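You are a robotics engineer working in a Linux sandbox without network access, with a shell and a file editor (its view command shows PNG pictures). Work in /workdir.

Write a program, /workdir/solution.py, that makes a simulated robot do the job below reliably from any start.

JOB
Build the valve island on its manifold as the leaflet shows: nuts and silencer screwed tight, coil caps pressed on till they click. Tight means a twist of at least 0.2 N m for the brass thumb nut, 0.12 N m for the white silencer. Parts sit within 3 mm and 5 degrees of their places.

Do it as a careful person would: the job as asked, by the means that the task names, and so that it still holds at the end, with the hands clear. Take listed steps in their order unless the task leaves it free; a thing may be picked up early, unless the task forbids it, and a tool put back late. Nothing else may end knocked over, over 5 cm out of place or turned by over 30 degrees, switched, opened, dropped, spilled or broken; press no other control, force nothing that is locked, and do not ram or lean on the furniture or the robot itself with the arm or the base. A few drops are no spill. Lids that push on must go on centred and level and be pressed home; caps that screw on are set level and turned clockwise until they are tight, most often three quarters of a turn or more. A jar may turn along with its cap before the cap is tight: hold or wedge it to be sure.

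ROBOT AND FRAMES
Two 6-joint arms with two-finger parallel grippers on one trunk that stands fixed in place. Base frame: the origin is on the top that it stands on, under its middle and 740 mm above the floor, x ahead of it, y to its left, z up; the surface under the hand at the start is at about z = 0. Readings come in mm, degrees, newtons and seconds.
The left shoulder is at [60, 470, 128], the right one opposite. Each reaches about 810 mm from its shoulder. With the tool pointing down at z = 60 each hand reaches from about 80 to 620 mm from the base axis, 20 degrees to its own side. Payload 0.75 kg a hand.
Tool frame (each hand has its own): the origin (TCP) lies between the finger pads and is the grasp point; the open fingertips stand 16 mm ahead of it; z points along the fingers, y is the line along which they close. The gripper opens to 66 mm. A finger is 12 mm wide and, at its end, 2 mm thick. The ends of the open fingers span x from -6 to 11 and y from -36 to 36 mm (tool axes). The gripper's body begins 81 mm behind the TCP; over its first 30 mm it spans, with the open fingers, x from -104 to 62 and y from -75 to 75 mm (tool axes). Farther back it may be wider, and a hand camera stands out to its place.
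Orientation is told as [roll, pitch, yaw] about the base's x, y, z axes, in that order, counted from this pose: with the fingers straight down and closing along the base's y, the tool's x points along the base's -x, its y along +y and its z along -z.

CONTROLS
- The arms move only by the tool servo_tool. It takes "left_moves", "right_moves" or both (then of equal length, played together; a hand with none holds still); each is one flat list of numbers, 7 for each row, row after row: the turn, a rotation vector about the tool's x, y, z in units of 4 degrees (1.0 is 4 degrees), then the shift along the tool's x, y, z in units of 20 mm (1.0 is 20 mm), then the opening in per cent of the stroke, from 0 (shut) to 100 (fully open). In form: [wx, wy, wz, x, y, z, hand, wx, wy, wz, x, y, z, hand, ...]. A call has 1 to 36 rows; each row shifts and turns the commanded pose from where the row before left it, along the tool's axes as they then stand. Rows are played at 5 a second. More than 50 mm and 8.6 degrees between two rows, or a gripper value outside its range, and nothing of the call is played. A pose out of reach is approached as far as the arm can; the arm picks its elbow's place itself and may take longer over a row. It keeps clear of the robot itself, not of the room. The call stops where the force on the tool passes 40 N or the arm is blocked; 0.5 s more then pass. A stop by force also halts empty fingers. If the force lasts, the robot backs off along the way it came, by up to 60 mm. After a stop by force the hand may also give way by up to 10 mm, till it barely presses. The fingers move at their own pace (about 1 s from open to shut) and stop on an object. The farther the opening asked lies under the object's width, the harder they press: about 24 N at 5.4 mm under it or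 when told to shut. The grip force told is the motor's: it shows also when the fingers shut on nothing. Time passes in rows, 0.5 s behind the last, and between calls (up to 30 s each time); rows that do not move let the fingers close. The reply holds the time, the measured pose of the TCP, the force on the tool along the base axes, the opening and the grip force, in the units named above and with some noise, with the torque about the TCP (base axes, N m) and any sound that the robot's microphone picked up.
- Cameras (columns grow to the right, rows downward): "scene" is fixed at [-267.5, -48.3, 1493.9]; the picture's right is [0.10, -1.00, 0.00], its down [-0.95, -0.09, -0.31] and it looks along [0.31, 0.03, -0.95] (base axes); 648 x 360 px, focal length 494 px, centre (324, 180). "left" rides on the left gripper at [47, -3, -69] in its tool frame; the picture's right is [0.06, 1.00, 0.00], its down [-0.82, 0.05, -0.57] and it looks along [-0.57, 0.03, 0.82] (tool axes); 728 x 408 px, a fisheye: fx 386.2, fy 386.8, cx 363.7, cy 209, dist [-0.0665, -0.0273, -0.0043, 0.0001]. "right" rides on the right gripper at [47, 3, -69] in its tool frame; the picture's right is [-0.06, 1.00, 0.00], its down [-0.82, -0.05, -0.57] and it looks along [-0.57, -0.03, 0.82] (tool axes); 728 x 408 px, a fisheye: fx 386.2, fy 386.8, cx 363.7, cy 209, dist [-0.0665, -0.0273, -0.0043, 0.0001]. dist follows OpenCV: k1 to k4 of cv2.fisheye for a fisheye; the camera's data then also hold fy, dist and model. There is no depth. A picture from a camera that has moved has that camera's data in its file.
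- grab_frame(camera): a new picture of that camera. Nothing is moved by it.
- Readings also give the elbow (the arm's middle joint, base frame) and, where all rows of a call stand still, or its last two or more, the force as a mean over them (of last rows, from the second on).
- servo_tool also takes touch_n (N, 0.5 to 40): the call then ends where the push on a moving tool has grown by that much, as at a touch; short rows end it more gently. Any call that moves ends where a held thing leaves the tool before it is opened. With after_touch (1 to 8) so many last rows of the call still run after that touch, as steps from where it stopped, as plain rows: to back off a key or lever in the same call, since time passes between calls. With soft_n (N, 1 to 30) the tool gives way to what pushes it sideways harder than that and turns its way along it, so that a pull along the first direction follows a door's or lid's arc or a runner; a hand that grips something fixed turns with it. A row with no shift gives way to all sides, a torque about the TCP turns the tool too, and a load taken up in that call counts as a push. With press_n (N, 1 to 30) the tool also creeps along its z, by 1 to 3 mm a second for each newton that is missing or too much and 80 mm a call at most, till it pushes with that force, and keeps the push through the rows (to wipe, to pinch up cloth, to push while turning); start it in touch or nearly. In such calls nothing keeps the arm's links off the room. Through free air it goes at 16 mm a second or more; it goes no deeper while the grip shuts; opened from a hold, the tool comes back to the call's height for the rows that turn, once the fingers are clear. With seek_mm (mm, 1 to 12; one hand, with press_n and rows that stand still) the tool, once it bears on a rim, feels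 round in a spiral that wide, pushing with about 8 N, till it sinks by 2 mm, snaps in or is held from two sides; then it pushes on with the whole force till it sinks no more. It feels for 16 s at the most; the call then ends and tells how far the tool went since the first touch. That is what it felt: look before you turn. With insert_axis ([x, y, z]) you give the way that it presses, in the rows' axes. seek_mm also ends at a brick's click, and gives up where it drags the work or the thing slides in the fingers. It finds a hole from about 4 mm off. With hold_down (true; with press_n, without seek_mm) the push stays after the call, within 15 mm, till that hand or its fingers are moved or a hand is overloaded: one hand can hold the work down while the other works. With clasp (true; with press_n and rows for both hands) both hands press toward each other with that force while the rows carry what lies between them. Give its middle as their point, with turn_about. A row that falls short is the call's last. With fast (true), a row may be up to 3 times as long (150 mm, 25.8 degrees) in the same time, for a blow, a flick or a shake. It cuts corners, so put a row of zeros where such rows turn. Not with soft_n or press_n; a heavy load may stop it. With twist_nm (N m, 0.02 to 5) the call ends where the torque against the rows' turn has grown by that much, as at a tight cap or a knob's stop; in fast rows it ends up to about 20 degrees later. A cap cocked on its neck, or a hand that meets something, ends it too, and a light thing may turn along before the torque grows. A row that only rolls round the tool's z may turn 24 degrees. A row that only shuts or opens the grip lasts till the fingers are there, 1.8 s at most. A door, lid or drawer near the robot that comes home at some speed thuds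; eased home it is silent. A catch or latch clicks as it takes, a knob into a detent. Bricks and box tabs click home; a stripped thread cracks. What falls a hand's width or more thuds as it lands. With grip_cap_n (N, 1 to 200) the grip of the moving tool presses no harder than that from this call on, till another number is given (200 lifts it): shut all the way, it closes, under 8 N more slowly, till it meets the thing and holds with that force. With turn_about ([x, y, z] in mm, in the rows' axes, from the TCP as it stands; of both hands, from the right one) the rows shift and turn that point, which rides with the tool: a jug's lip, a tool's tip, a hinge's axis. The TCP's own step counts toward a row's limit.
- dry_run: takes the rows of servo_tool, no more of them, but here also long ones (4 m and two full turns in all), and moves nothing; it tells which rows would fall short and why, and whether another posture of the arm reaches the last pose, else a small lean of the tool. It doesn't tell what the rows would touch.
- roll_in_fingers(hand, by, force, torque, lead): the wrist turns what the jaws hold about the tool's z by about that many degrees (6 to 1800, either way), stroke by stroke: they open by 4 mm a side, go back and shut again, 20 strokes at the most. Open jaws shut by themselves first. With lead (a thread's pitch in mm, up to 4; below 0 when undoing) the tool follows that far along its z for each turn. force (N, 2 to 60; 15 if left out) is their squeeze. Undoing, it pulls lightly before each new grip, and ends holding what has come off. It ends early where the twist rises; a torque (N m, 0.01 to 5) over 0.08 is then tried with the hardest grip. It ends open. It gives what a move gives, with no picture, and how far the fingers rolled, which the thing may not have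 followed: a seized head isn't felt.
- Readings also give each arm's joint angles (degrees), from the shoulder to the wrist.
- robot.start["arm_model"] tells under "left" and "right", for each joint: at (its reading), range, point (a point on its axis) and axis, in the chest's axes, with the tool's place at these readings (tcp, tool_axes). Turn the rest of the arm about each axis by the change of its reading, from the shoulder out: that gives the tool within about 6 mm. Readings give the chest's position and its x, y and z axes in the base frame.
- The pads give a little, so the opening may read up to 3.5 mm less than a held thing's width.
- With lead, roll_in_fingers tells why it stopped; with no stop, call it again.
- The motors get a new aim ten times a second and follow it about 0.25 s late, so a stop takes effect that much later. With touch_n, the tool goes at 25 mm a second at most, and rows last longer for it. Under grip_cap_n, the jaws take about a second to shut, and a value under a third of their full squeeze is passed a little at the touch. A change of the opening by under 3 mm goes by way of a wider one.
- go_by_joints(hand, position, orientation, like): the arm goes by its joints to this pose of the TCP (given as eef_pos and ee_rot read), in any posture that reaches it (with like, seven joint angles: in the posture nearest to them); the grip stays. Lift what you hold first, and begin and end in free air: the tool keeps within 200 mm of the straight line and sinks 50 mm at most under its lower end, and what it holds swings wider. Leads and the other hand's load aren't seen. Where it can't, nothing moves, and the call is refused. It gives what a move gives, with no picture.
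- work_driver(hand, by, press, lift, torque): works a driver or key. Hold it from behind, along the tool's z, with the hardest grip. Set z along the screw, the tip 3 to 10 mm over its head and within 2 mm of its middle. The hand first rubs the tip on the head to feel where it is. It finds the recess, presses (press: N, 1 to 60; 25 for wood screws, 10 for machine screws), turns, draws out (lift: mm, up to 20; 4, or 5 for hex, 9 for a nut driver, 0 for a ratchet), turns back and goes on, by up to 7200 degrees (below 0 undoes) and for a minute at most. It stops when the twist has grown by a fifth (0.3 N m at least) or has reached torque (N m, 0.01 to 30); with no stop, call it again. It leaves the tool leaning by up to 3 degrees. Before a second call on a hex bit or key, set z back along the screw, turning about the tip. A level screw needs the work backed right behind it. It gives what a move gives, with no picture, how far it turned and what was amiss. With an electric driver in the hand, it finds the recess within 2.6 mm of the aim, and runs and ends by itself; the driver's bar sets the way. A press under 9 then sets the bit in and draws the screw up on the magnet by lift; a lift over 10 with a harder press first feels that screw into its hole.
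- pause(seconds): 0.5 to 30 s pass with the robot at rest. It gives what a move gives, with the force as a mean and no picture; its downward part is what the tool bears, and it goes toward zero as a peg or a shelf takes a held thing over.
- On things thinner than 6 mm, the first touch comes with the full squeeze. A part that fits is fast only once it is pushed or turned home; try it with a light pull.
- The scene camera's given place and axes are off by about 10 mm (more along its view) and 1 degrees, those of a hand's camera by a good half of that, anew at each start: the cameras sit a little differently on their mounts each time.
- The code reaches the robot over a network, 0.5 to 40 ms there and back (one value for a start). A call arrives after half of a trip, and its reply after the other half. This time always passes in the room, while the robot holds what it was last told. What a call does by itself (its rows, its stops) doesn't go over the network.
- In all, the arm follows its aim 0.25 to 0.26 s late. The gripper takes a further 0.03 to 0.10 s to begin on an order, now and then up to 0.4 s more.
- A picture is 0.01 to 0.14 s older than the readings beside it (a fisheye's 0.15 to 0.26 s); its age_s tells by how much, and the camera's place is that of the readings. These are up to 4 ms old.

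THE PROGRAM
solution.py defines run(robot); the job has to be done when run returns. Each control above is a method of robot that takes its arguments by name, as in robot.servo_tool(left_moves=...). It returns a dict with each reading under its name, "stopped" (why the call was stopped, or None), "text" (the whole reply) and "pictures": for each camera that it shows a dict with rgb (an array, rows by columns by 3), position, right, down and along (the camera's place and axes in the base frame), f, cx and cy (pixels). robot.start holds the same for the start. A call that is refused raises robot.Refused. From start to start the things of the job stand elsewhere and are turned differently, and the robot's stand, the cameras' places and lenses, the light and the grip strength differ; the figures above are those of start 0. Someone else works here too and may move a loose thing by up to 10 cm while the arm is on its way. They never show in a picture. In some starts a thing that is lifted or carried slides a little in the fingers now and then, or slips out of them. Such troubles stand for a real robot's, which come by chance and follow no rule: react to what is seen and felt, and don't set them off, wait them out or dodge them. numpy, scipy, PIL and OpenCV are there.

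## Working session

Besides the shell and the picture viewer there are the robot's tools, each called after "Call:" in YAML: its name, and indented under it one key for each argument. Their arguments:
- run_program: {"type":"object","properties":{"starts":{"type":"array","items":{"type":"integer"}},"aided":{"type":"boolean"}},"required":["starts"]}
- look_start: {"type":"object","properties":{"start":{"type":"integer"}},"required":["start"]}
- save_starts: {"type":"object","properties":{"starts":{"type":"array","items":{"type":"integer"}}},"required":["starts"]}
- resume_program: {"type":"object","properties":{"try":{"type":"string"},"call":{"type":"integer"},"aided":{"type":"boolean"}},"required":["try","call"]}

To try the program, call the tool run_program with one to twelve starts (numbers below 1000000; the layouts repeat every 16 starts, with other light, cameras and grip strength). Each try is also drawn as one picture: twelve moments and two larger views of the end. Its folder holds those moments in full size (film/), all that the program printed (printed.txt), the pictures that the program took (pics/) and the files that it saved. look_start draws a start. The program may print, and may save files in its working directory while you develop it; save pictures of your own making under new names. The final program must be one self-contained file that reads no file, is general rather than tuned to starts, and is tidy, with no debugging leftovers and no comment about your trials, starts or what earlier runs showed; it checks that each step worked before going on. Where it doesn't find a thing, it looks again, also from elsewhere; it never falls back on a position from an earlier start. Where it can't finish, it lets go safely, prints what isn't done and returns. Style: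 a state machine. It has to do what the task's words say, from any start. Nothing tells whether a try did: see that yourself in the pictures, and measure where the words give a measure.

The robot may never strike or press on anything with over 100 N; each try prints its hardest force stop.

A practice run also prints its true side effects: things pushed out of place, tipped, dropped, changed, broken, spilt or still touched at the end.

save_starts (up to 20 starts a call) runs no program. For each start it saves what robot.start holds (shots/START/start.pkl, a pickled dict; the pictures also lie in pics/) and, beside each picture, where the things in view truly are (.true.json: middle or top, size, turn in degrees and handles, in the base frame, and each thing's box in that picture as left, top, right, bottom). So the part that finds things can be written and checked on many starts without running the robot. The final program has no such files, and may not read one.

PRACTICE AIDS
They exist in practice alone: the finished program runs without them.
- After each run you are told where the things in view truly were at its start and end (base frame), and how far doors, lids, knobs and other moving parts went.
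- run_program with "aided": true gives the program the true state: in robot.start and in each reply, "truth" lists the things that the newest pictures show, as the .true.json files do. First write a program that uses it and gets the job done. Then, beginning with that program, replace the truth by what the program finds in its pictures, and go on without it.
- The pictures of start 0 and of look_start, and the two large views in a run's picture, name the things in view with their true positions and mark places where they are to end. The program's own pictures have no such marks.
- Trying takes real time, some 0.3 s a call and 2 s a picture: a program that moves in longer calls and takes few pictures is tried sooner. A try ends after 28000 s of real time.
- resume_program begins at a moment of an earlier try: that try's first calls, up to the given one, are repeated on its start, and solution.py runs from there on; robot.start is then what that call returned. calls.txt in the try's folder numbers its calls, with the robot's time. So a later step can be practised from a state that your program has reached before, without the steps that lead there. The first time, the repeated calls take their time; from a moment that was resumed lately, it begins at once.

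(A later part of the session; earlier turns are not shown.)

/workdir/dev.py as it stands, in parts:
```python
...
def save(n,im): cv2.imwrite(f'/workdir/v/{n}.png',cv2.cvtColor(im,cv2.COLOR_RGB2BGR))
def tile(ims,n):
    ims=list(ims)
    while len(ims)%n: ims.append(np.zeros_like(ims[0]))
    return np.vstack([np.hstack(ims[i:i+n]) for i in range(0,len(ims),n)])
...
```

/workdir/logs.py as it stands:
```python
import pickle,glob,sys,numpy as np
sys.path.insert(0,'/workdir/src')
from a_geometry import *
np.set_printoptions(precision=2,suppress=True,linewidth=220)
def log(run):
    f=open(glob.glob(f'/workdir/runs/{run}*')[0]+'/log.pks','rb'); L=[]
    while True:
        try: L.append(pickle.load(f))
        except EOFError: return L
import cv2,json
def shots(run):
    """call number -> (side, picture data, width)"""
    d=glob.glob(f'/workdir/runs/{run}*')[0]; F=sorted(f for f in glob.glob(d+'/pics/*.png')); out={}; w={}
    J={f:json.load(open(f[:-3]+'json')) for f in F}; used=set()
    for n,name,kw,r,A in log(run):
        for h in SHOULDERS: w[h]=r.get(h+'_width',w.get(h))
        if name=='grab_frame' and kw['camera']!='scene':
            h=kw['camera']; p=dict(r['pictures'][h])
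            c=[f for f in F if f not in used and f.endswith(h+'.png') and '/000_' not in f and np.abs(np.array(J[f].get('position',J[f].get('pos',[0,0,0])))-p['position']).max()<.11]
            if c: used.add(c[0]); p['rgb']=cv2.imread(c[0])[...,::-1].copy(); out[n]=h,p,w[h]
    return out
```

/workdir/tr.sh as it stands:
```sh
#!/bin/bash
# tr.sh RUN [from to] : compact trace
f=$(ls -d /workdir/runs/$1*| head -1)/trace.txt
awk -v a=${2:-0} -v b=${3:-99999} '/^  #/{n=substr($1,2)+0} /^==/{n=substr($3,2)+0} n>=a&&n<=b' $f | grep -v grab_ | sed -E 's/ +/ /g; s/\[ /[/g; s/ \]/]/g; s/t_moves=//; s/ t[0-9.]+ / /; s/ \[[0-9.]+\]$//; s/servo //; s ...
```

```bash
cd /workdir && W=170 ./tr.sh 023_start26 218 246; W=170 ./tr.sh 023_start14 686 700 | head -20;  ls runs/023_start26/dbg | tr '\n' ' '; python3 - <<'E'
from logs import *
from dev import *
S=shots('023_start26'); N=[n for n in S if 218<=n<=262][:12]; print(N)
save('a',tile([cv2.putText(cv2.resize(S[n][1]['rgb'],None,fx=.68,fy=.68,interpolation=cv2.INTER_AREA),str(n),(5,20),0,.6,(255,255,0),2) for n in N],3))
E
```

```text
 #218 l 6 [64.1 391.6 59.] e[0.2 -1.7 3.6] w24.9 g25.7 F[0.5, -0.4, -4.7] T0.04
== put_down @218 seal plate[0. -72.] part [59.84 394.89 14.88 0.09]
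 #219 l 23 [-185.5 154.7 41.6] e[-1.4 -0.7 1.4] w24.9 g25.7 F[0.1, 5.9, -0.3] T-0.00
 fit seal plate s0.93 n226 at [-187.83 150.86 26.68 60.3] tilt 0.2 d [0.03 0.07 0.32 0.23 -0.21 0.2]
 fit seal plate s0.93 n226 at [-187.83 150.86 26.69 60.29] tilt 0.2 d [0.01 0.08 0.32 0.23 -0.21 -0.49]
 fit seal plate s0.51 n228 at [-187.65 151.14 24.28 60.29] tilt 4.7 d [0.01 0.28 0.33 0.22 -0.22 -0.85]
 #221 l 8 [-186.6 154.4 15.2] e[-2.4 -0.8 1.7] w24.9 g25.6 F[-0.6, 2.8, 16.2] T0.05
 #222 l 1 [-186.7 153.6 15.3] e[-0.1 -0.8 0.1] w24.9 g26.1 F[0.7, -0.9, -0.8] T-0.06
 #223 l 3 [-187. 153.6 15.4] e[-0.4 -0.8 0.2] w34.1 g0.1 F[-0.3, -0.4, -1.2] T-0.04
 #224 l 4 [-187. 152.6 32.6] e[-0.3 -1.8 0.4] w34.1 g0.1 F[-0.7, -1.0, -4.5] T0.03
== choose @224 seal plate[0. -72.] part [-188.28 151.17 0. 59.9]
 #225 dry_r r 12 ['right hand would fall short: row 7, 8, 9, 10, 11, 12 (row 7: the arm would meet the other arm; short by 14.0 mm and 1.0 degrees; no clear posture reach
== approach @225 seal plate[0. -72.] part [-188.28 151.17 0. 59.9]
 #226 l 6 [-187.7 153.5 96.9] e[-1. -0.9 0.9] w34.1 g0.1 F[0.3, -1.5, -3.6] T0.03
 #227 l 15 [8.5 464.8 269.6] e[-1.8 -0.7 0.6] w65.9 g0.0 F[-3.1, 2.1, -3.3] T0.03
 #228 r 2 [4.4 -356.7 274.6] e[-4.6 0.2 2.6] w65.7 g0.0 F[-0.2, 0.2, -0.8] T0.02
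 #229 r 22 [-196.8 140.1 51.2] e[-0.5 2.8 -8.8] w65.7 g0.2 F[0.2, 0.7, 2.9] T-0.03
 fit seal plate s0.28 n342 at [-189.68 144.54 0.34 59.97] tilt 0.0 d [-0. -0. 0.07 -0.64 -0.15 0.34]
 fit seal plate s0.07 n342 at [-187.2 150.71 0.34 59.55] tilt 0.0 d [0. 0. -0.35 0.15 -1.16 0.34]
== search @230 seal plate[0. -72.] part [-188.28 151.17 0. 59.9]
 #231 r 4 [-196.2 139.1 89.4] e[0.1 1.8 -6.6] w65.7 g0.1 F[0.1, 1.3, -2.6] T-0.04
 #232 r 20 [6.4 -357.2 268.2] e[-2.6 -0.2 -3.8] w65.7 g0.1 F[-3.9, -1.4, -3.3] T0.01
 #233 l 2 [9.5 465.1 270.7] e[-0.8 -0.4 1.7] w65.9 g0.1 F[-1.5, 0.6, -1.3] T0.01
 #234 l 27 [-99.4 167.5 118.8] e[0.2 -1.6 -0.9] w65.9 g0.0 F[-1.4, 4.7, -1.2] T0.00
 #236 l 2 [-99.2 167.1 119.] e[0.3 -2. -0.7] w65.9 g0.1 F[-0.6, 4.3, -2.2] T0.00
 #237 l 27 [-308.8 151.9 89.3] e[-2.2 1.4 -2.9] w65.9 g0.0 F[1.1, 2.4, 0.5] T0.01
 #239 l 2 [-309.5 150.6 98.7] e[-2.9 0.1 0.9] w65.9 g0.0 F[0.2, -0.2, -4.1] T-0.00
 #240 l 15 [-223.6 175.8 214.8] e[0.8 -1.3 -0.6] w65.9 g0.0 F[0.1, 6.3, -2.2] T0.03
 #242 l 2 [-223.6 175.7 214.8] e[0.8 -1.4 -0.6] w65.9 g0.0 F[-0.2, 4.7, -2.5] T0.04
 #243 l 12 [-151.8 242.4 201.3] e[-1.3 0.7 4.4] w65.9 g0.3 F[0.3, -5.7, 1.7] T0.00
 fit seal plate s0.02 n1558 at [-193.35 145.08 0.08 60.71] tilt 0.0 d [-0. 0. 0.81 -1.25 -0.41 0.08]
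 fit seal plate s0.00 n1558 at [-188.92 152.36 -0.56 60.28] tilt 0.0 d [-0. -0. 0.38 0.71 1.15 -0.56]
 found seal plate 0.3s
== survey @244 seal plate[0. -72.] part 
 #245 l 2 [-151.7 242.6 201.2] e[-1.2 0.9 4.3] w65.9 g0.1 F[-0.2, -4.3, 1.5] T0.02
 #246 l 35 [14.4 457.1 310.7] e[-1. 1.6 -3.3] w65.9 g0.0 F[-2.8, -0.7, -3.5] T-0.06
 fit group s0.74 n2263 at [0.61 -1.11 0.11 -0.01] tilt 0.1 d [-0.14 0.04 -0.01 0.61 -1.11 0.11]
 fit coil s0.78 n371 at [17.17 22.21 58.99 -0.13] tilt 0.2 d [0.36 -0.1 -0.13 -0.48 -0.82 -0.04]
 fit coil s0.78 n370 at [17.29 22.11 58.85 -0.19] tilt 0.2 d [0.14 -0.2 -0.18 -0.36 -0.17 0.57]
== choose @686 coil[17. -24.] part 
 #687 dry_r l 12 ['every row is in reach']
== approach @687 coil[17. -24.] part [252.33 408.26 -0.13 172.55]
 #688 r 2 [21.1 23.1 127.3] e[0.5 -0.2 -0.3] w34.3 g0.1 F[0.8, 1.3, -3.5] T-0.00
 #689 r 15 [-55. -351.5 272.7] e[-2.7 -2.1 3.1] w66.1 g0.1 F[1.4, 1.0, -2.3] T0.01
 #690 l 2 [-46.8 465.6 279.9] e[-2.7 4.2 10.2] w66.5 g0.0 F[0.2, -0.2, -0.1] T0.01
 #691 l 14 [233.9 409.8 65.1] e[-2.6 -0.5 -8.8] w66.5 g0.1 F[-0.7, 0.0, 1.8] T0.01
 fit coil s0.00 n287 at [248.54 412.95 -0.14 -173.63] tilt 0.1 d [-0. 0. 0.07 0.2 0.09 -0.02]
 fit coil s0.00 n287 at [252.52 408.75 -0.12 172.55] tilt 0.1 d [0. -0. -0. -0.12 -0.51 0.01]
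 fit coil s0.00 n378 at [256.88 409.03 -0.14 -106.61] tilt 0.1 d [0. 0. 0.01 0.48 -0.11 -0.01]
 fit coil s0.00 n331 at [252.33 408.11 -0.13 -97.48] tilt 0.1 d [-0. 0. -0.03 0.16 0.02 -0.]
 fit coil s0.00 n472 at [258.22 411.2 -0.18 -25.33] tilt 0.1 d [-0. -0. 0.46 -0.33 0.44 -0.05]
 fit coil s0.00 n396 at [252.58 408.85 -0.1 -7.74] tilt 0.1 d [-0. 0. -0.28 0.17 0.61 0.03]
 fit coil s0.00 n378 at [258.23 407.64 -0.12 101.71] tilt 0.1 d [-0. -0. 0.83 0.58 -0.01 0.]
 fit coil s0.00 n332 at [252.9 408.21 -0.09 82.48] tilt 0.1 d [0. -0. -0.07 0.02 -0.57 0.04]
== search @692 coil[17. -24.] part [252.33 408.26 -0.13 172.55]
 #693 l 3 [235.3 409.8 92.4] e[-1.1 -0.5 -3.6] w66.5 g0.0 F[0.7, -0.8, -3.3] T0.01
0016.jpg 0019.jpg 0022.jpg 0025.jpg 0028.jpg 0031.jpg 0034.jpg 0042.jpg 0045.jpg 0048.jpg 0051.jpg 0054.jpg 0057.jpg 0060.jpg 0142.jpg 0150.jpg 0158.jpg 0162.jpg 0170.jpg 0180.jpg 0184.jpg 0193.jpg 0199.jpg 0206.jpg 0210.jpg 0220.jpg 0230.jpg 0244.jpg [220, 230, 235, 238, 241, 244, 247, 250, 253, 256, 259]
```

View /workdir/v/a.png

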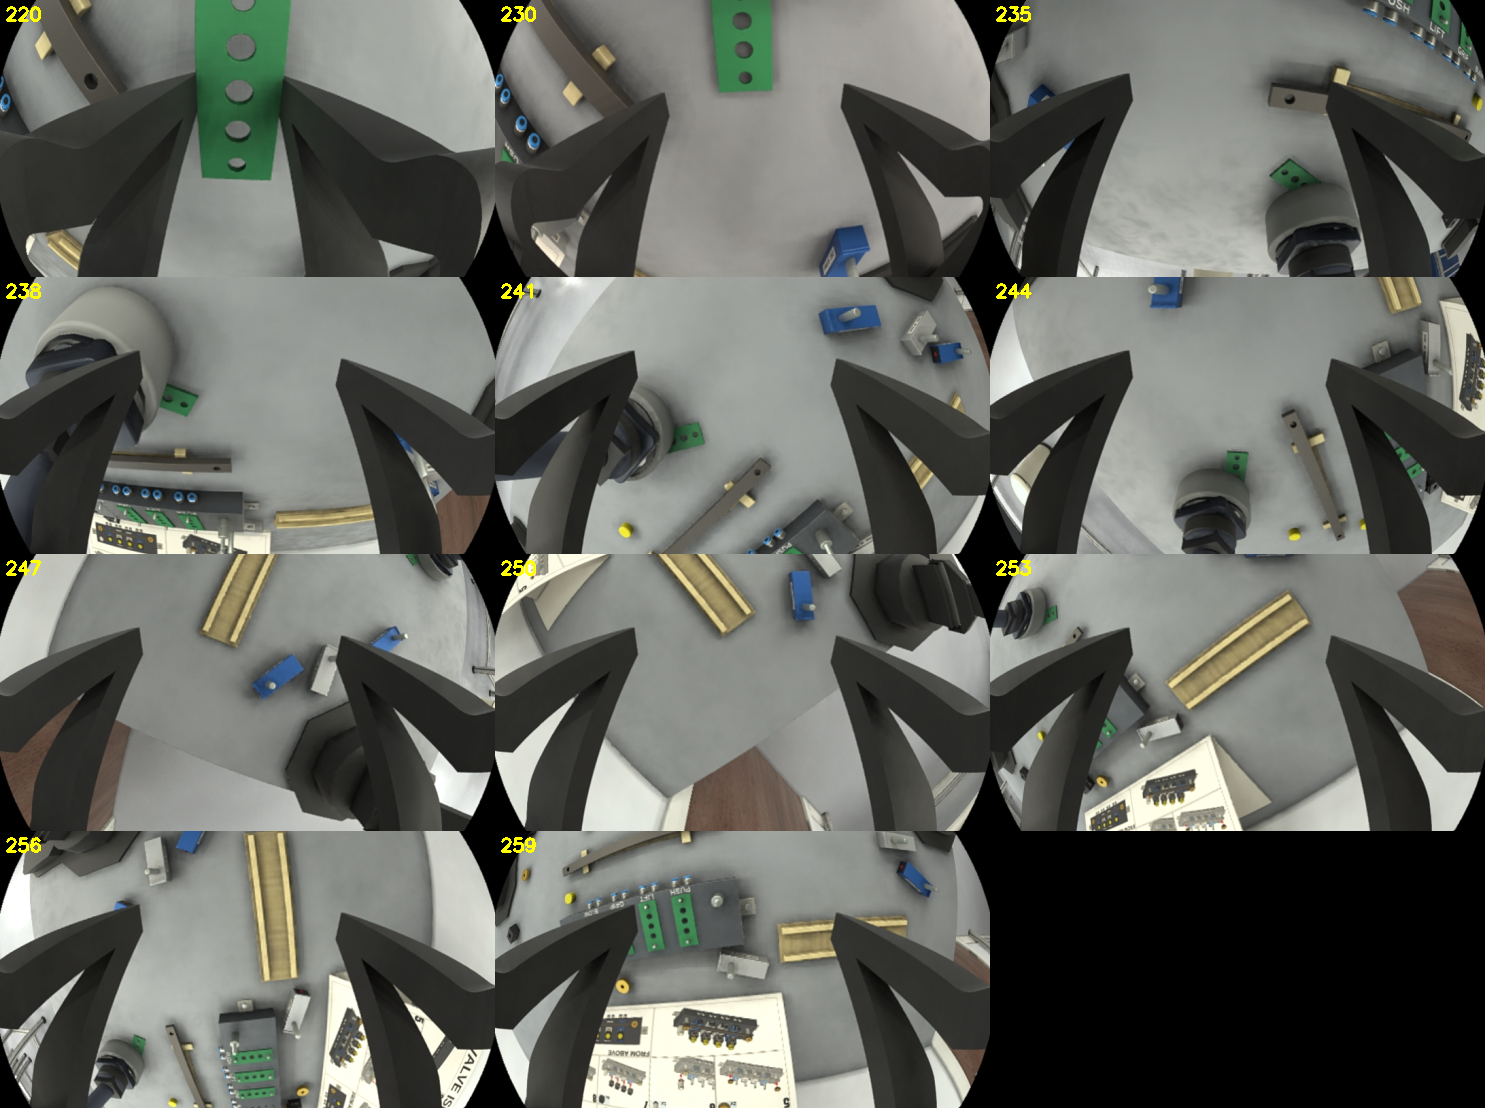

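```bash
cd /workdir && W=200 ./tr.sh 023_start70 238 266 | grep -v "^ fit"; python3 - <<'E'
from logs import *
from dev import *
S=shots('023_start70'); N=[n for n in S if 246<=n<=266][:4]+[310,322]; print(N)
save('a',tile([cv2.putText(cv2.resize(S[n][1]['rgb'],None,fx=.68,fy=.68,interpolation=cv2.INTER_AREA),str(n),(5,20),0,.6,(255,255,0),2) for n in N],3))
E
grep -h -B3 -A1 "left the tool" runs/0[12][0-9]_*/trace.txt | grep -v injected | grep -E "^==|left the tool" | cut -c1-210
```

```text
== choose @238 silver valve[0. -24.] part 
 #239 dry_r l 12 ['every row is in reach']
== approach @239 silver valve[0. -24.] part [-103.8 396.5 1.04 81.09]
 #240 l 4 [3.5 24.9 120.] e[0.9 0.5 0.] w34.0 g0.0 F[-0.1, -0.5, -4.7] T-0.01
 #241 l 16 [-106.1 379.5 75.2] e[0.2 -1.3 3.2] w65.9 g0.3 F[1.1, -0.6, 3.0] T0.03
== pick @242 silver valve[0. -24.] part [-105.57 395.63 1.08 81.21]
 #243 l 2 [-106.3 379.6 75.] e[-0. -1.2 3.] w65.9 g0.0 F[1.5, 0.0, 2.2] T0.06
 #244 l 3 [-103.8 398.8 60.2] e[1.1 -0.9 2.1] w42.0 g0.0 F[0.1, -1.3, 3.1] T0.02
 #245 l 8 [-104.1 400.5 45.9] e[0.8 0.9 0.8] w42.0 g0.1 F[0.0, 0.2, 3.2] T-0.00
 #246 l 9 [-105. 401. 45.8] e[-0.1 1.4 0.7] w42.0 g0.1 F[0.8, -0.7, 3.0] T-0.02
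 #247 l 9 [-104.9 401.9 46.2] e[0.1 2.3 1.1] w42.0 g0.1 F[0.7, -0.2, 2.8] T-0.04
 landed [-104.96 399.58 45.08] [0.26 -0.28 -0. -2.3 0.24 -1.09] sag [-0.52 0.73 0.05 0.09 0.49 -0.52]
 #248 l 6 [-104.6 402.1 27.6] e[0.4 2.5 0.5] w42.0 g0.1 F[1.3, 0.4, 3.6] T-0.02
 #249 l 4 p_cap_n=200 [-104.7 403.2 27.5] e[-0.1 1.1 -0.1] w25.1 g29.1 F[1.4, -0.5, -0.1] T0.03
 #250 l 6 [-103.9 403.7 54.4] e[0.7 1.5 1.8] w25.1 g29.1 F[0.7, 0.0, -5.7] T-0.01
== mount @250 silver valve[0. -24.] part [-105.57 395.63 1.08 81.21]
 #251 l 30 [-57. 230.7 48.3] e[-64.6 254.7 -37.1] w0.0 g20.8 F[4.4, -3.0, -1.3] T0.04 ['stopped in row 13 (left hand): the held thing left the tool; the commanded pose is now the measured one']
 #252 go_by l [-55.8 231.5 47.9] e[1.2 0.8 -0.4] w0.0 g20.1 F[2.5, -2.2, 0.4] T0.08
!! mount Trouble('stopped in row 13 (left hand): the held thing left the tool; the commanded pose is now the measured one')
== recover @252 silver valve[0. -24.] part [-105.57 395.63 1.08 81.21]
 #253 l 3 [-55.8 231.6 47.9] e[1.2 0.9 -0.4] w8.0 g0.1 F[1.5, -1.3, -1.0] T0.05
 #254 l 8 [-56. 233.6 87.8] e[1.1 2.9 -0.5] w8.0 g0.2 F[0.1, -1.2, -3.3] T-0.00
== search @254 silver valve[0. -24.] part [-60.85 225.97 0. 48.34]
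 #255 l 2 [-56.4 233.8 94.7] e[0.6 3.1 -1.7] w8.0 g0.1 F[0.7, -0.3, -3.9] T0.03
 #256 l 27 [-21.4 294.4 111.5] e[0.9 2.9 1.6] w65.7 g0.1 F[1.8, -2.3, -2.9] T-0.02
 #258 l 2 [-21.3 294.4 111.7] e[1. 2.9 1.8] w65.7 g0.1 F[2.2, -1.9, -1.2] T-0.00
 #259 l 27 [-109.3 169.5 105.3] e[0.8 1.3 -4.5] w65.7 g0.0 F[-3.0, 4.2, -1.4] T-0.03
 #261 l 2 [-109.2 169.3 105.5] e[0.9 1.1 -4.3] w65.7 g0.1 F[-1.8, 3.8, -1.3] T-0.04
 #262 l 9 [-94.2 218.3 198.5] e[0.2 0.2 -2.2] w65.7 g0.1 F[-3.9, 2.8, -2.9] T0.01
 #264 l 2 [-94. 218.2 198.6] e[0.4 0.1 -2.1] w65.7 g0.1 F[-3.9, 1.8, -1.8] T0.04
 #265 l 12 [-80.2 255.4 203.4] e[-0.4 0.7 2.6] w65.7 g0.0 F[3.4, -4.0, 1.4] T-0.02
 found silver valve 3.5s
== survey @266 silver valve[0. -24.] part 
[257, 260, 263, 266, 310, 322]
== put_down @250 real 162 cpu 12 silver valve[ 0. 24.] part [-104.71  301.43    1.51   77.27]
  #251 servo l t_moves=21 [-168.   153.7   56.6] e[ 61.4 146.    7. ] w0.0 g13.1 F[1.8, -4.6, -0.1] t433.0 ['stopped in row 12 (left hand): the held thing left the tool; the commanded pose is now the measured o
!!  put_down Trouble('the left arm was stopped: stopped in row 12 (left hand): the held thing left the tool; the commanded pose is now the measured one')
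<run_path>.Trouble: the left arm was stopped: stopped in row 12 (left hand): the held thing left the tool; the commanded pose is now the measured one
  #449 servo l t_moves=13 [-42.8 120.8  85.1] e[-20.6   0.8  -3.9] w0.0 g18.2 F[-0.4, 0.2, 0.7] T0.00 t834.0 ['stopped in row 7 (left hand): the held thing left the tool; the commanded pose is now the measured 
!!  screw Trouble('stopped in row 7 (left hand): the held thing left the tool; the commanded pose is now the measured one')
== recover @450 real 768 cpu 83 brass nut[-22. 120.] part [-21.84 120.31  71.54   0.06]
  #560 servo r t_moves=13 [ -34.  -133.4   88.7] e[-12.  -13.4  -0.3] w0.1 g18.0 F[-1.5, -1.4, -0.4] T-0.01 t1049.5 ['stops so far: 3, the hardest at 50 N', 'stopped in row 9 (right hand): the held thing left t
!!  screw Trouble('stopped in row 9 (right hand): the held thing left the tool; the commanded pose is now the measured one')
== recover @561 real 995 cpu 90 brass nut[ -22. -120.] part [ -21.2  -119.83   69.07 -179.67]
  #568 servo r t_moves=13 [ -23.8 -137.5   88.9] e[ -1.8 -17.5  -0.1] w0.0 g18.1 F[-2.3, -1.7, -0.8] T-0.03 t1063.5 ['stops so far: 3, the hardest at 50 N', 'stopped in row 8 (right hand): the held thing left t
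!!  screw Trouble('stopped in row 8 (right hand): the held thing left the tool; the commanded pose is now the measured one')
== recover @569 real 1008 cpu 90 brass nut[ -22. -120.] part [ -21.2  -119.83   69.07 -179.67]
  #576 servo r t_moves=13 [ -24.6 -137.3   89.2] e[ -2.7 -17.3   0.2] w0.0 g18.5 F[-2.0, -3.0, -0.5] T-0.01 t1077.2 ['stops so far: 3, the hardest at 50 N', 'stopped in row 8 (right hand): the held thing left t
!!  screw Trouble('stopped in row 8 (right hand): the held thing left the tool; the commanded pose is now the measured one')
== recover @577 real 1021 cpu 90 brass nut[ -22. -120.] part [ -21.2  -119.83   69.07 -179.67]
  #584 servo r t_moves=13 [ -27.4 -137.4   88.6] e[ -5.4 -17.4  -0.4] w0.2 g18.8 F[-2.1, -1.4, -0.2] T-0.05 t1091.0 ['stops so far: 3, the hardest at 50 N', 'stopped in row 8 (right hand): the held thing left t
!!  screw Trouble('stopped in row 8 (right hand): the held thing left the tool; the commanded pose is now the measured one')
== recover @585 real 1034 cpu 91 brass nut[ -22. -120.] part [ -21.2  -119.83   69.07 -179.67]
  #605 servo r t_moves=6 [ -23.1 -119.4  112.3] e[-0.   0.1  1. ] w0.1 g14.0 F[0.2, 0.2, -0.1] T-0.04 t1125.7 ['stops so far: 3, the hardest at 50 N', 'stopped in row 6 (right hand): the held thing left the too
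!!  pick Trouble('stopped in row 6 (right hand): the held thing left the tool; the commanded pose is now the measured one')
== recover @606 real 1065 cpu 93 brass nut[ -22. -120.] part [ -22.11 -120.08   65.28 -179.67]
  #416 servo r t_moves=13 [ -37.5 -107.6   83.3] e[-15.5  12.4  -5.7] w0.0 g24.6 F[2.2, 1.0, 1.0] T0.03 t787.7 ['stopped in row 13 (right hand): the held thing left the tool; the commanded pose is now the measu
!!  screw Trouble('stopped in row 13 (right hand): the held thing left the tool; the commanded pose is now the measured one')
== recover @417 real 763 cpu 73 brass nut[ -22. -120.] part [ -21.49 -119.72   71.7    -0.28]
  #432 servo r t_moves=13 [ -16.  -139.9   83.9] e[  6.  -20.   -5.1] w0.0 g26.1 F[1.4, 2.1, 0.9] T-0.01 t816.5 ['stops so far: 1, the hardest at 48 N', 'stopped in row 7 (right hand): the held thing left the t
!!  screw Trouble('stopped in row 7 (right hand): the held thing left the tool; the commanded pose is now the measured one')
== recover @433 real 791 cpu 74 brass nut[ -22. -120.] part [ -21.49 -119.72   71.7    -0.28]
== mount @627 real 1262 cpu 113 coil[17. 72.] part [ 119.68 -135.85   -0.89  -84.02]
  #628 servo r t_moves=16 [ 53.9   2.4 113.4] e[ 32.8 -69.6 -29.4] w0.1 g19.6 F[5.9, 8.3, 0.7] T-0.02 t1158.2 ['stopped in row 12 (right hand): the held thing left the tool; the commanded pose is now the measur
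!!  mount Trouble('stopped in row 12 (right hand): the held thing left the tool; the commanded pose is now the measured one')
== recover @629 real 1265 cpu 113 coil[17. 72.] part [ 119.68 -135.85   -0.89  -84.02]
== mount @358 real 709 cpu 87 clamp bar[-22.   0.] part [-137.65   17.27    7.87   92.35]
  #359 servo l t_moves=10 [-138.    17.2   51.9] e[-116.1   17.6  -62.4] w0.0 g25.6 F[-2.0, 4.7, -1.0] T0.04 t604.4 ['stopped in row 1 (left hand): the held thing left the tool; the commanded pose is now the me
!!  mount Trouble('stopped in row 1 (left hand): the held thing left the tool; the commanded pose is now the measured one')
== recover @360 real 710 cpu 88 clamp bar[-22.   0.] part [-137.65   17.27    7.87   92.35]
== put_down @664 real 1446 cpu 167 coil[17. 72.] part [ 201.71 -184.11   -2.46  -33.24]
  #665 servo r t_moves=34 [-166.2   -9.4   51.9] e[-0.2 -1.4  0.4] w0.0 g16.8 F[-0.8, -0.2, 0.0] T-0.05 t1384.3 ['stopped in row 34 (right hand): the held thing left the tool; the commanded pose is now the meas
!!  put_down Trouble('stopped in row 34 (right hand): the held thing left the tool; the commanded pose is now the measured one')
== recover @666 real 1456 cpu 168 coil[17. 72.] part [ 201.71 -184.11   -2.46  -33.24]
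  #153 servo r t_moves=6 [ -56.7 -146.2   46.5] e[0.9 2.4 1.4] w0.1 g25.4 F[-0.1, -1.1, 2.0] T0.01 t297.2 ['stopped in row 6 (right hand): the held thing left the tool; the commanded pose is now the measured on
!!  pick Trouble('stopped in row 6 (right hand): the held thing left the tool; the commanded pose is now the measured one')
== recover @154 real 421 cpu 96 clamp bar[-22.   0.] part [-71.4  -79.33   1.88  97.35]
  #113 servo r t_moves=6 [ -56.  -143.6   46.4] e[1.8 3.1 2.1] w0.1 g14.2 F[-0.1, 0.6, 1.5] T-0.02 t204.6 ['stopped in row 6 (right hand): the held thing left the tool; the commanded pose is now the measured on
!!  pick Trouble('stopped in row 6 (right hand): the held thing left the tool; the commanded pose is now the measured one')
== recover @114 real 304 cpu 56 clamp bar[-22.   0.] part [-71.02 -78.9    0.31  97.02]
== recover @195 real 683 cpu 105 seal plate[  0. -24.] part [ 61.61 337.75  13.74   0.14]
== recover @222 real 752 cpu 107 seal plate[  0. -24.] part [ 62.73 337.39  14.31  -2.13]
== recover @149 real 395 cpu 82 seal plate[ 0. 72.] part [ 61.51 225.15  13.65   0.06]
== recover @177 real 433 cpu 85 seal plate[ 0. 72.] part [ 62.15 224.85  13.04  -0.52]
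== recover @201 real 497 cpu 88 seal plate[  0. -24.] part [ 62.84 345.52  16.16   1.07]
== recover @238 real 552 cpu 96 seal plate[  0. -72.] part [-299.48  133.59    0.    150.21]
== mount @250 real 507 cpu 75 silver valve[  0. -24.] part [-105.57  395.63    1.08   81.21]
  #251 servo l t_moves=30 [-57.  230.7  48.3] e[-64.6 254.7 -37.1] w0.0 g20.8 F[4.4, -3.0, -1.3] T0.04 t430.7 ['stopped in row 13 (left hand): the held thing left the tool; the commanded pose is now the measure
!!  mount Trouble('stopped in row 13 (left hand): the held thing left the tool; the commanded pose is now the measured one')
== recover @252 real 512 cpu 77 silver valve[  0. -24.] part [-105.57  395.63    1.08   81.21]
```

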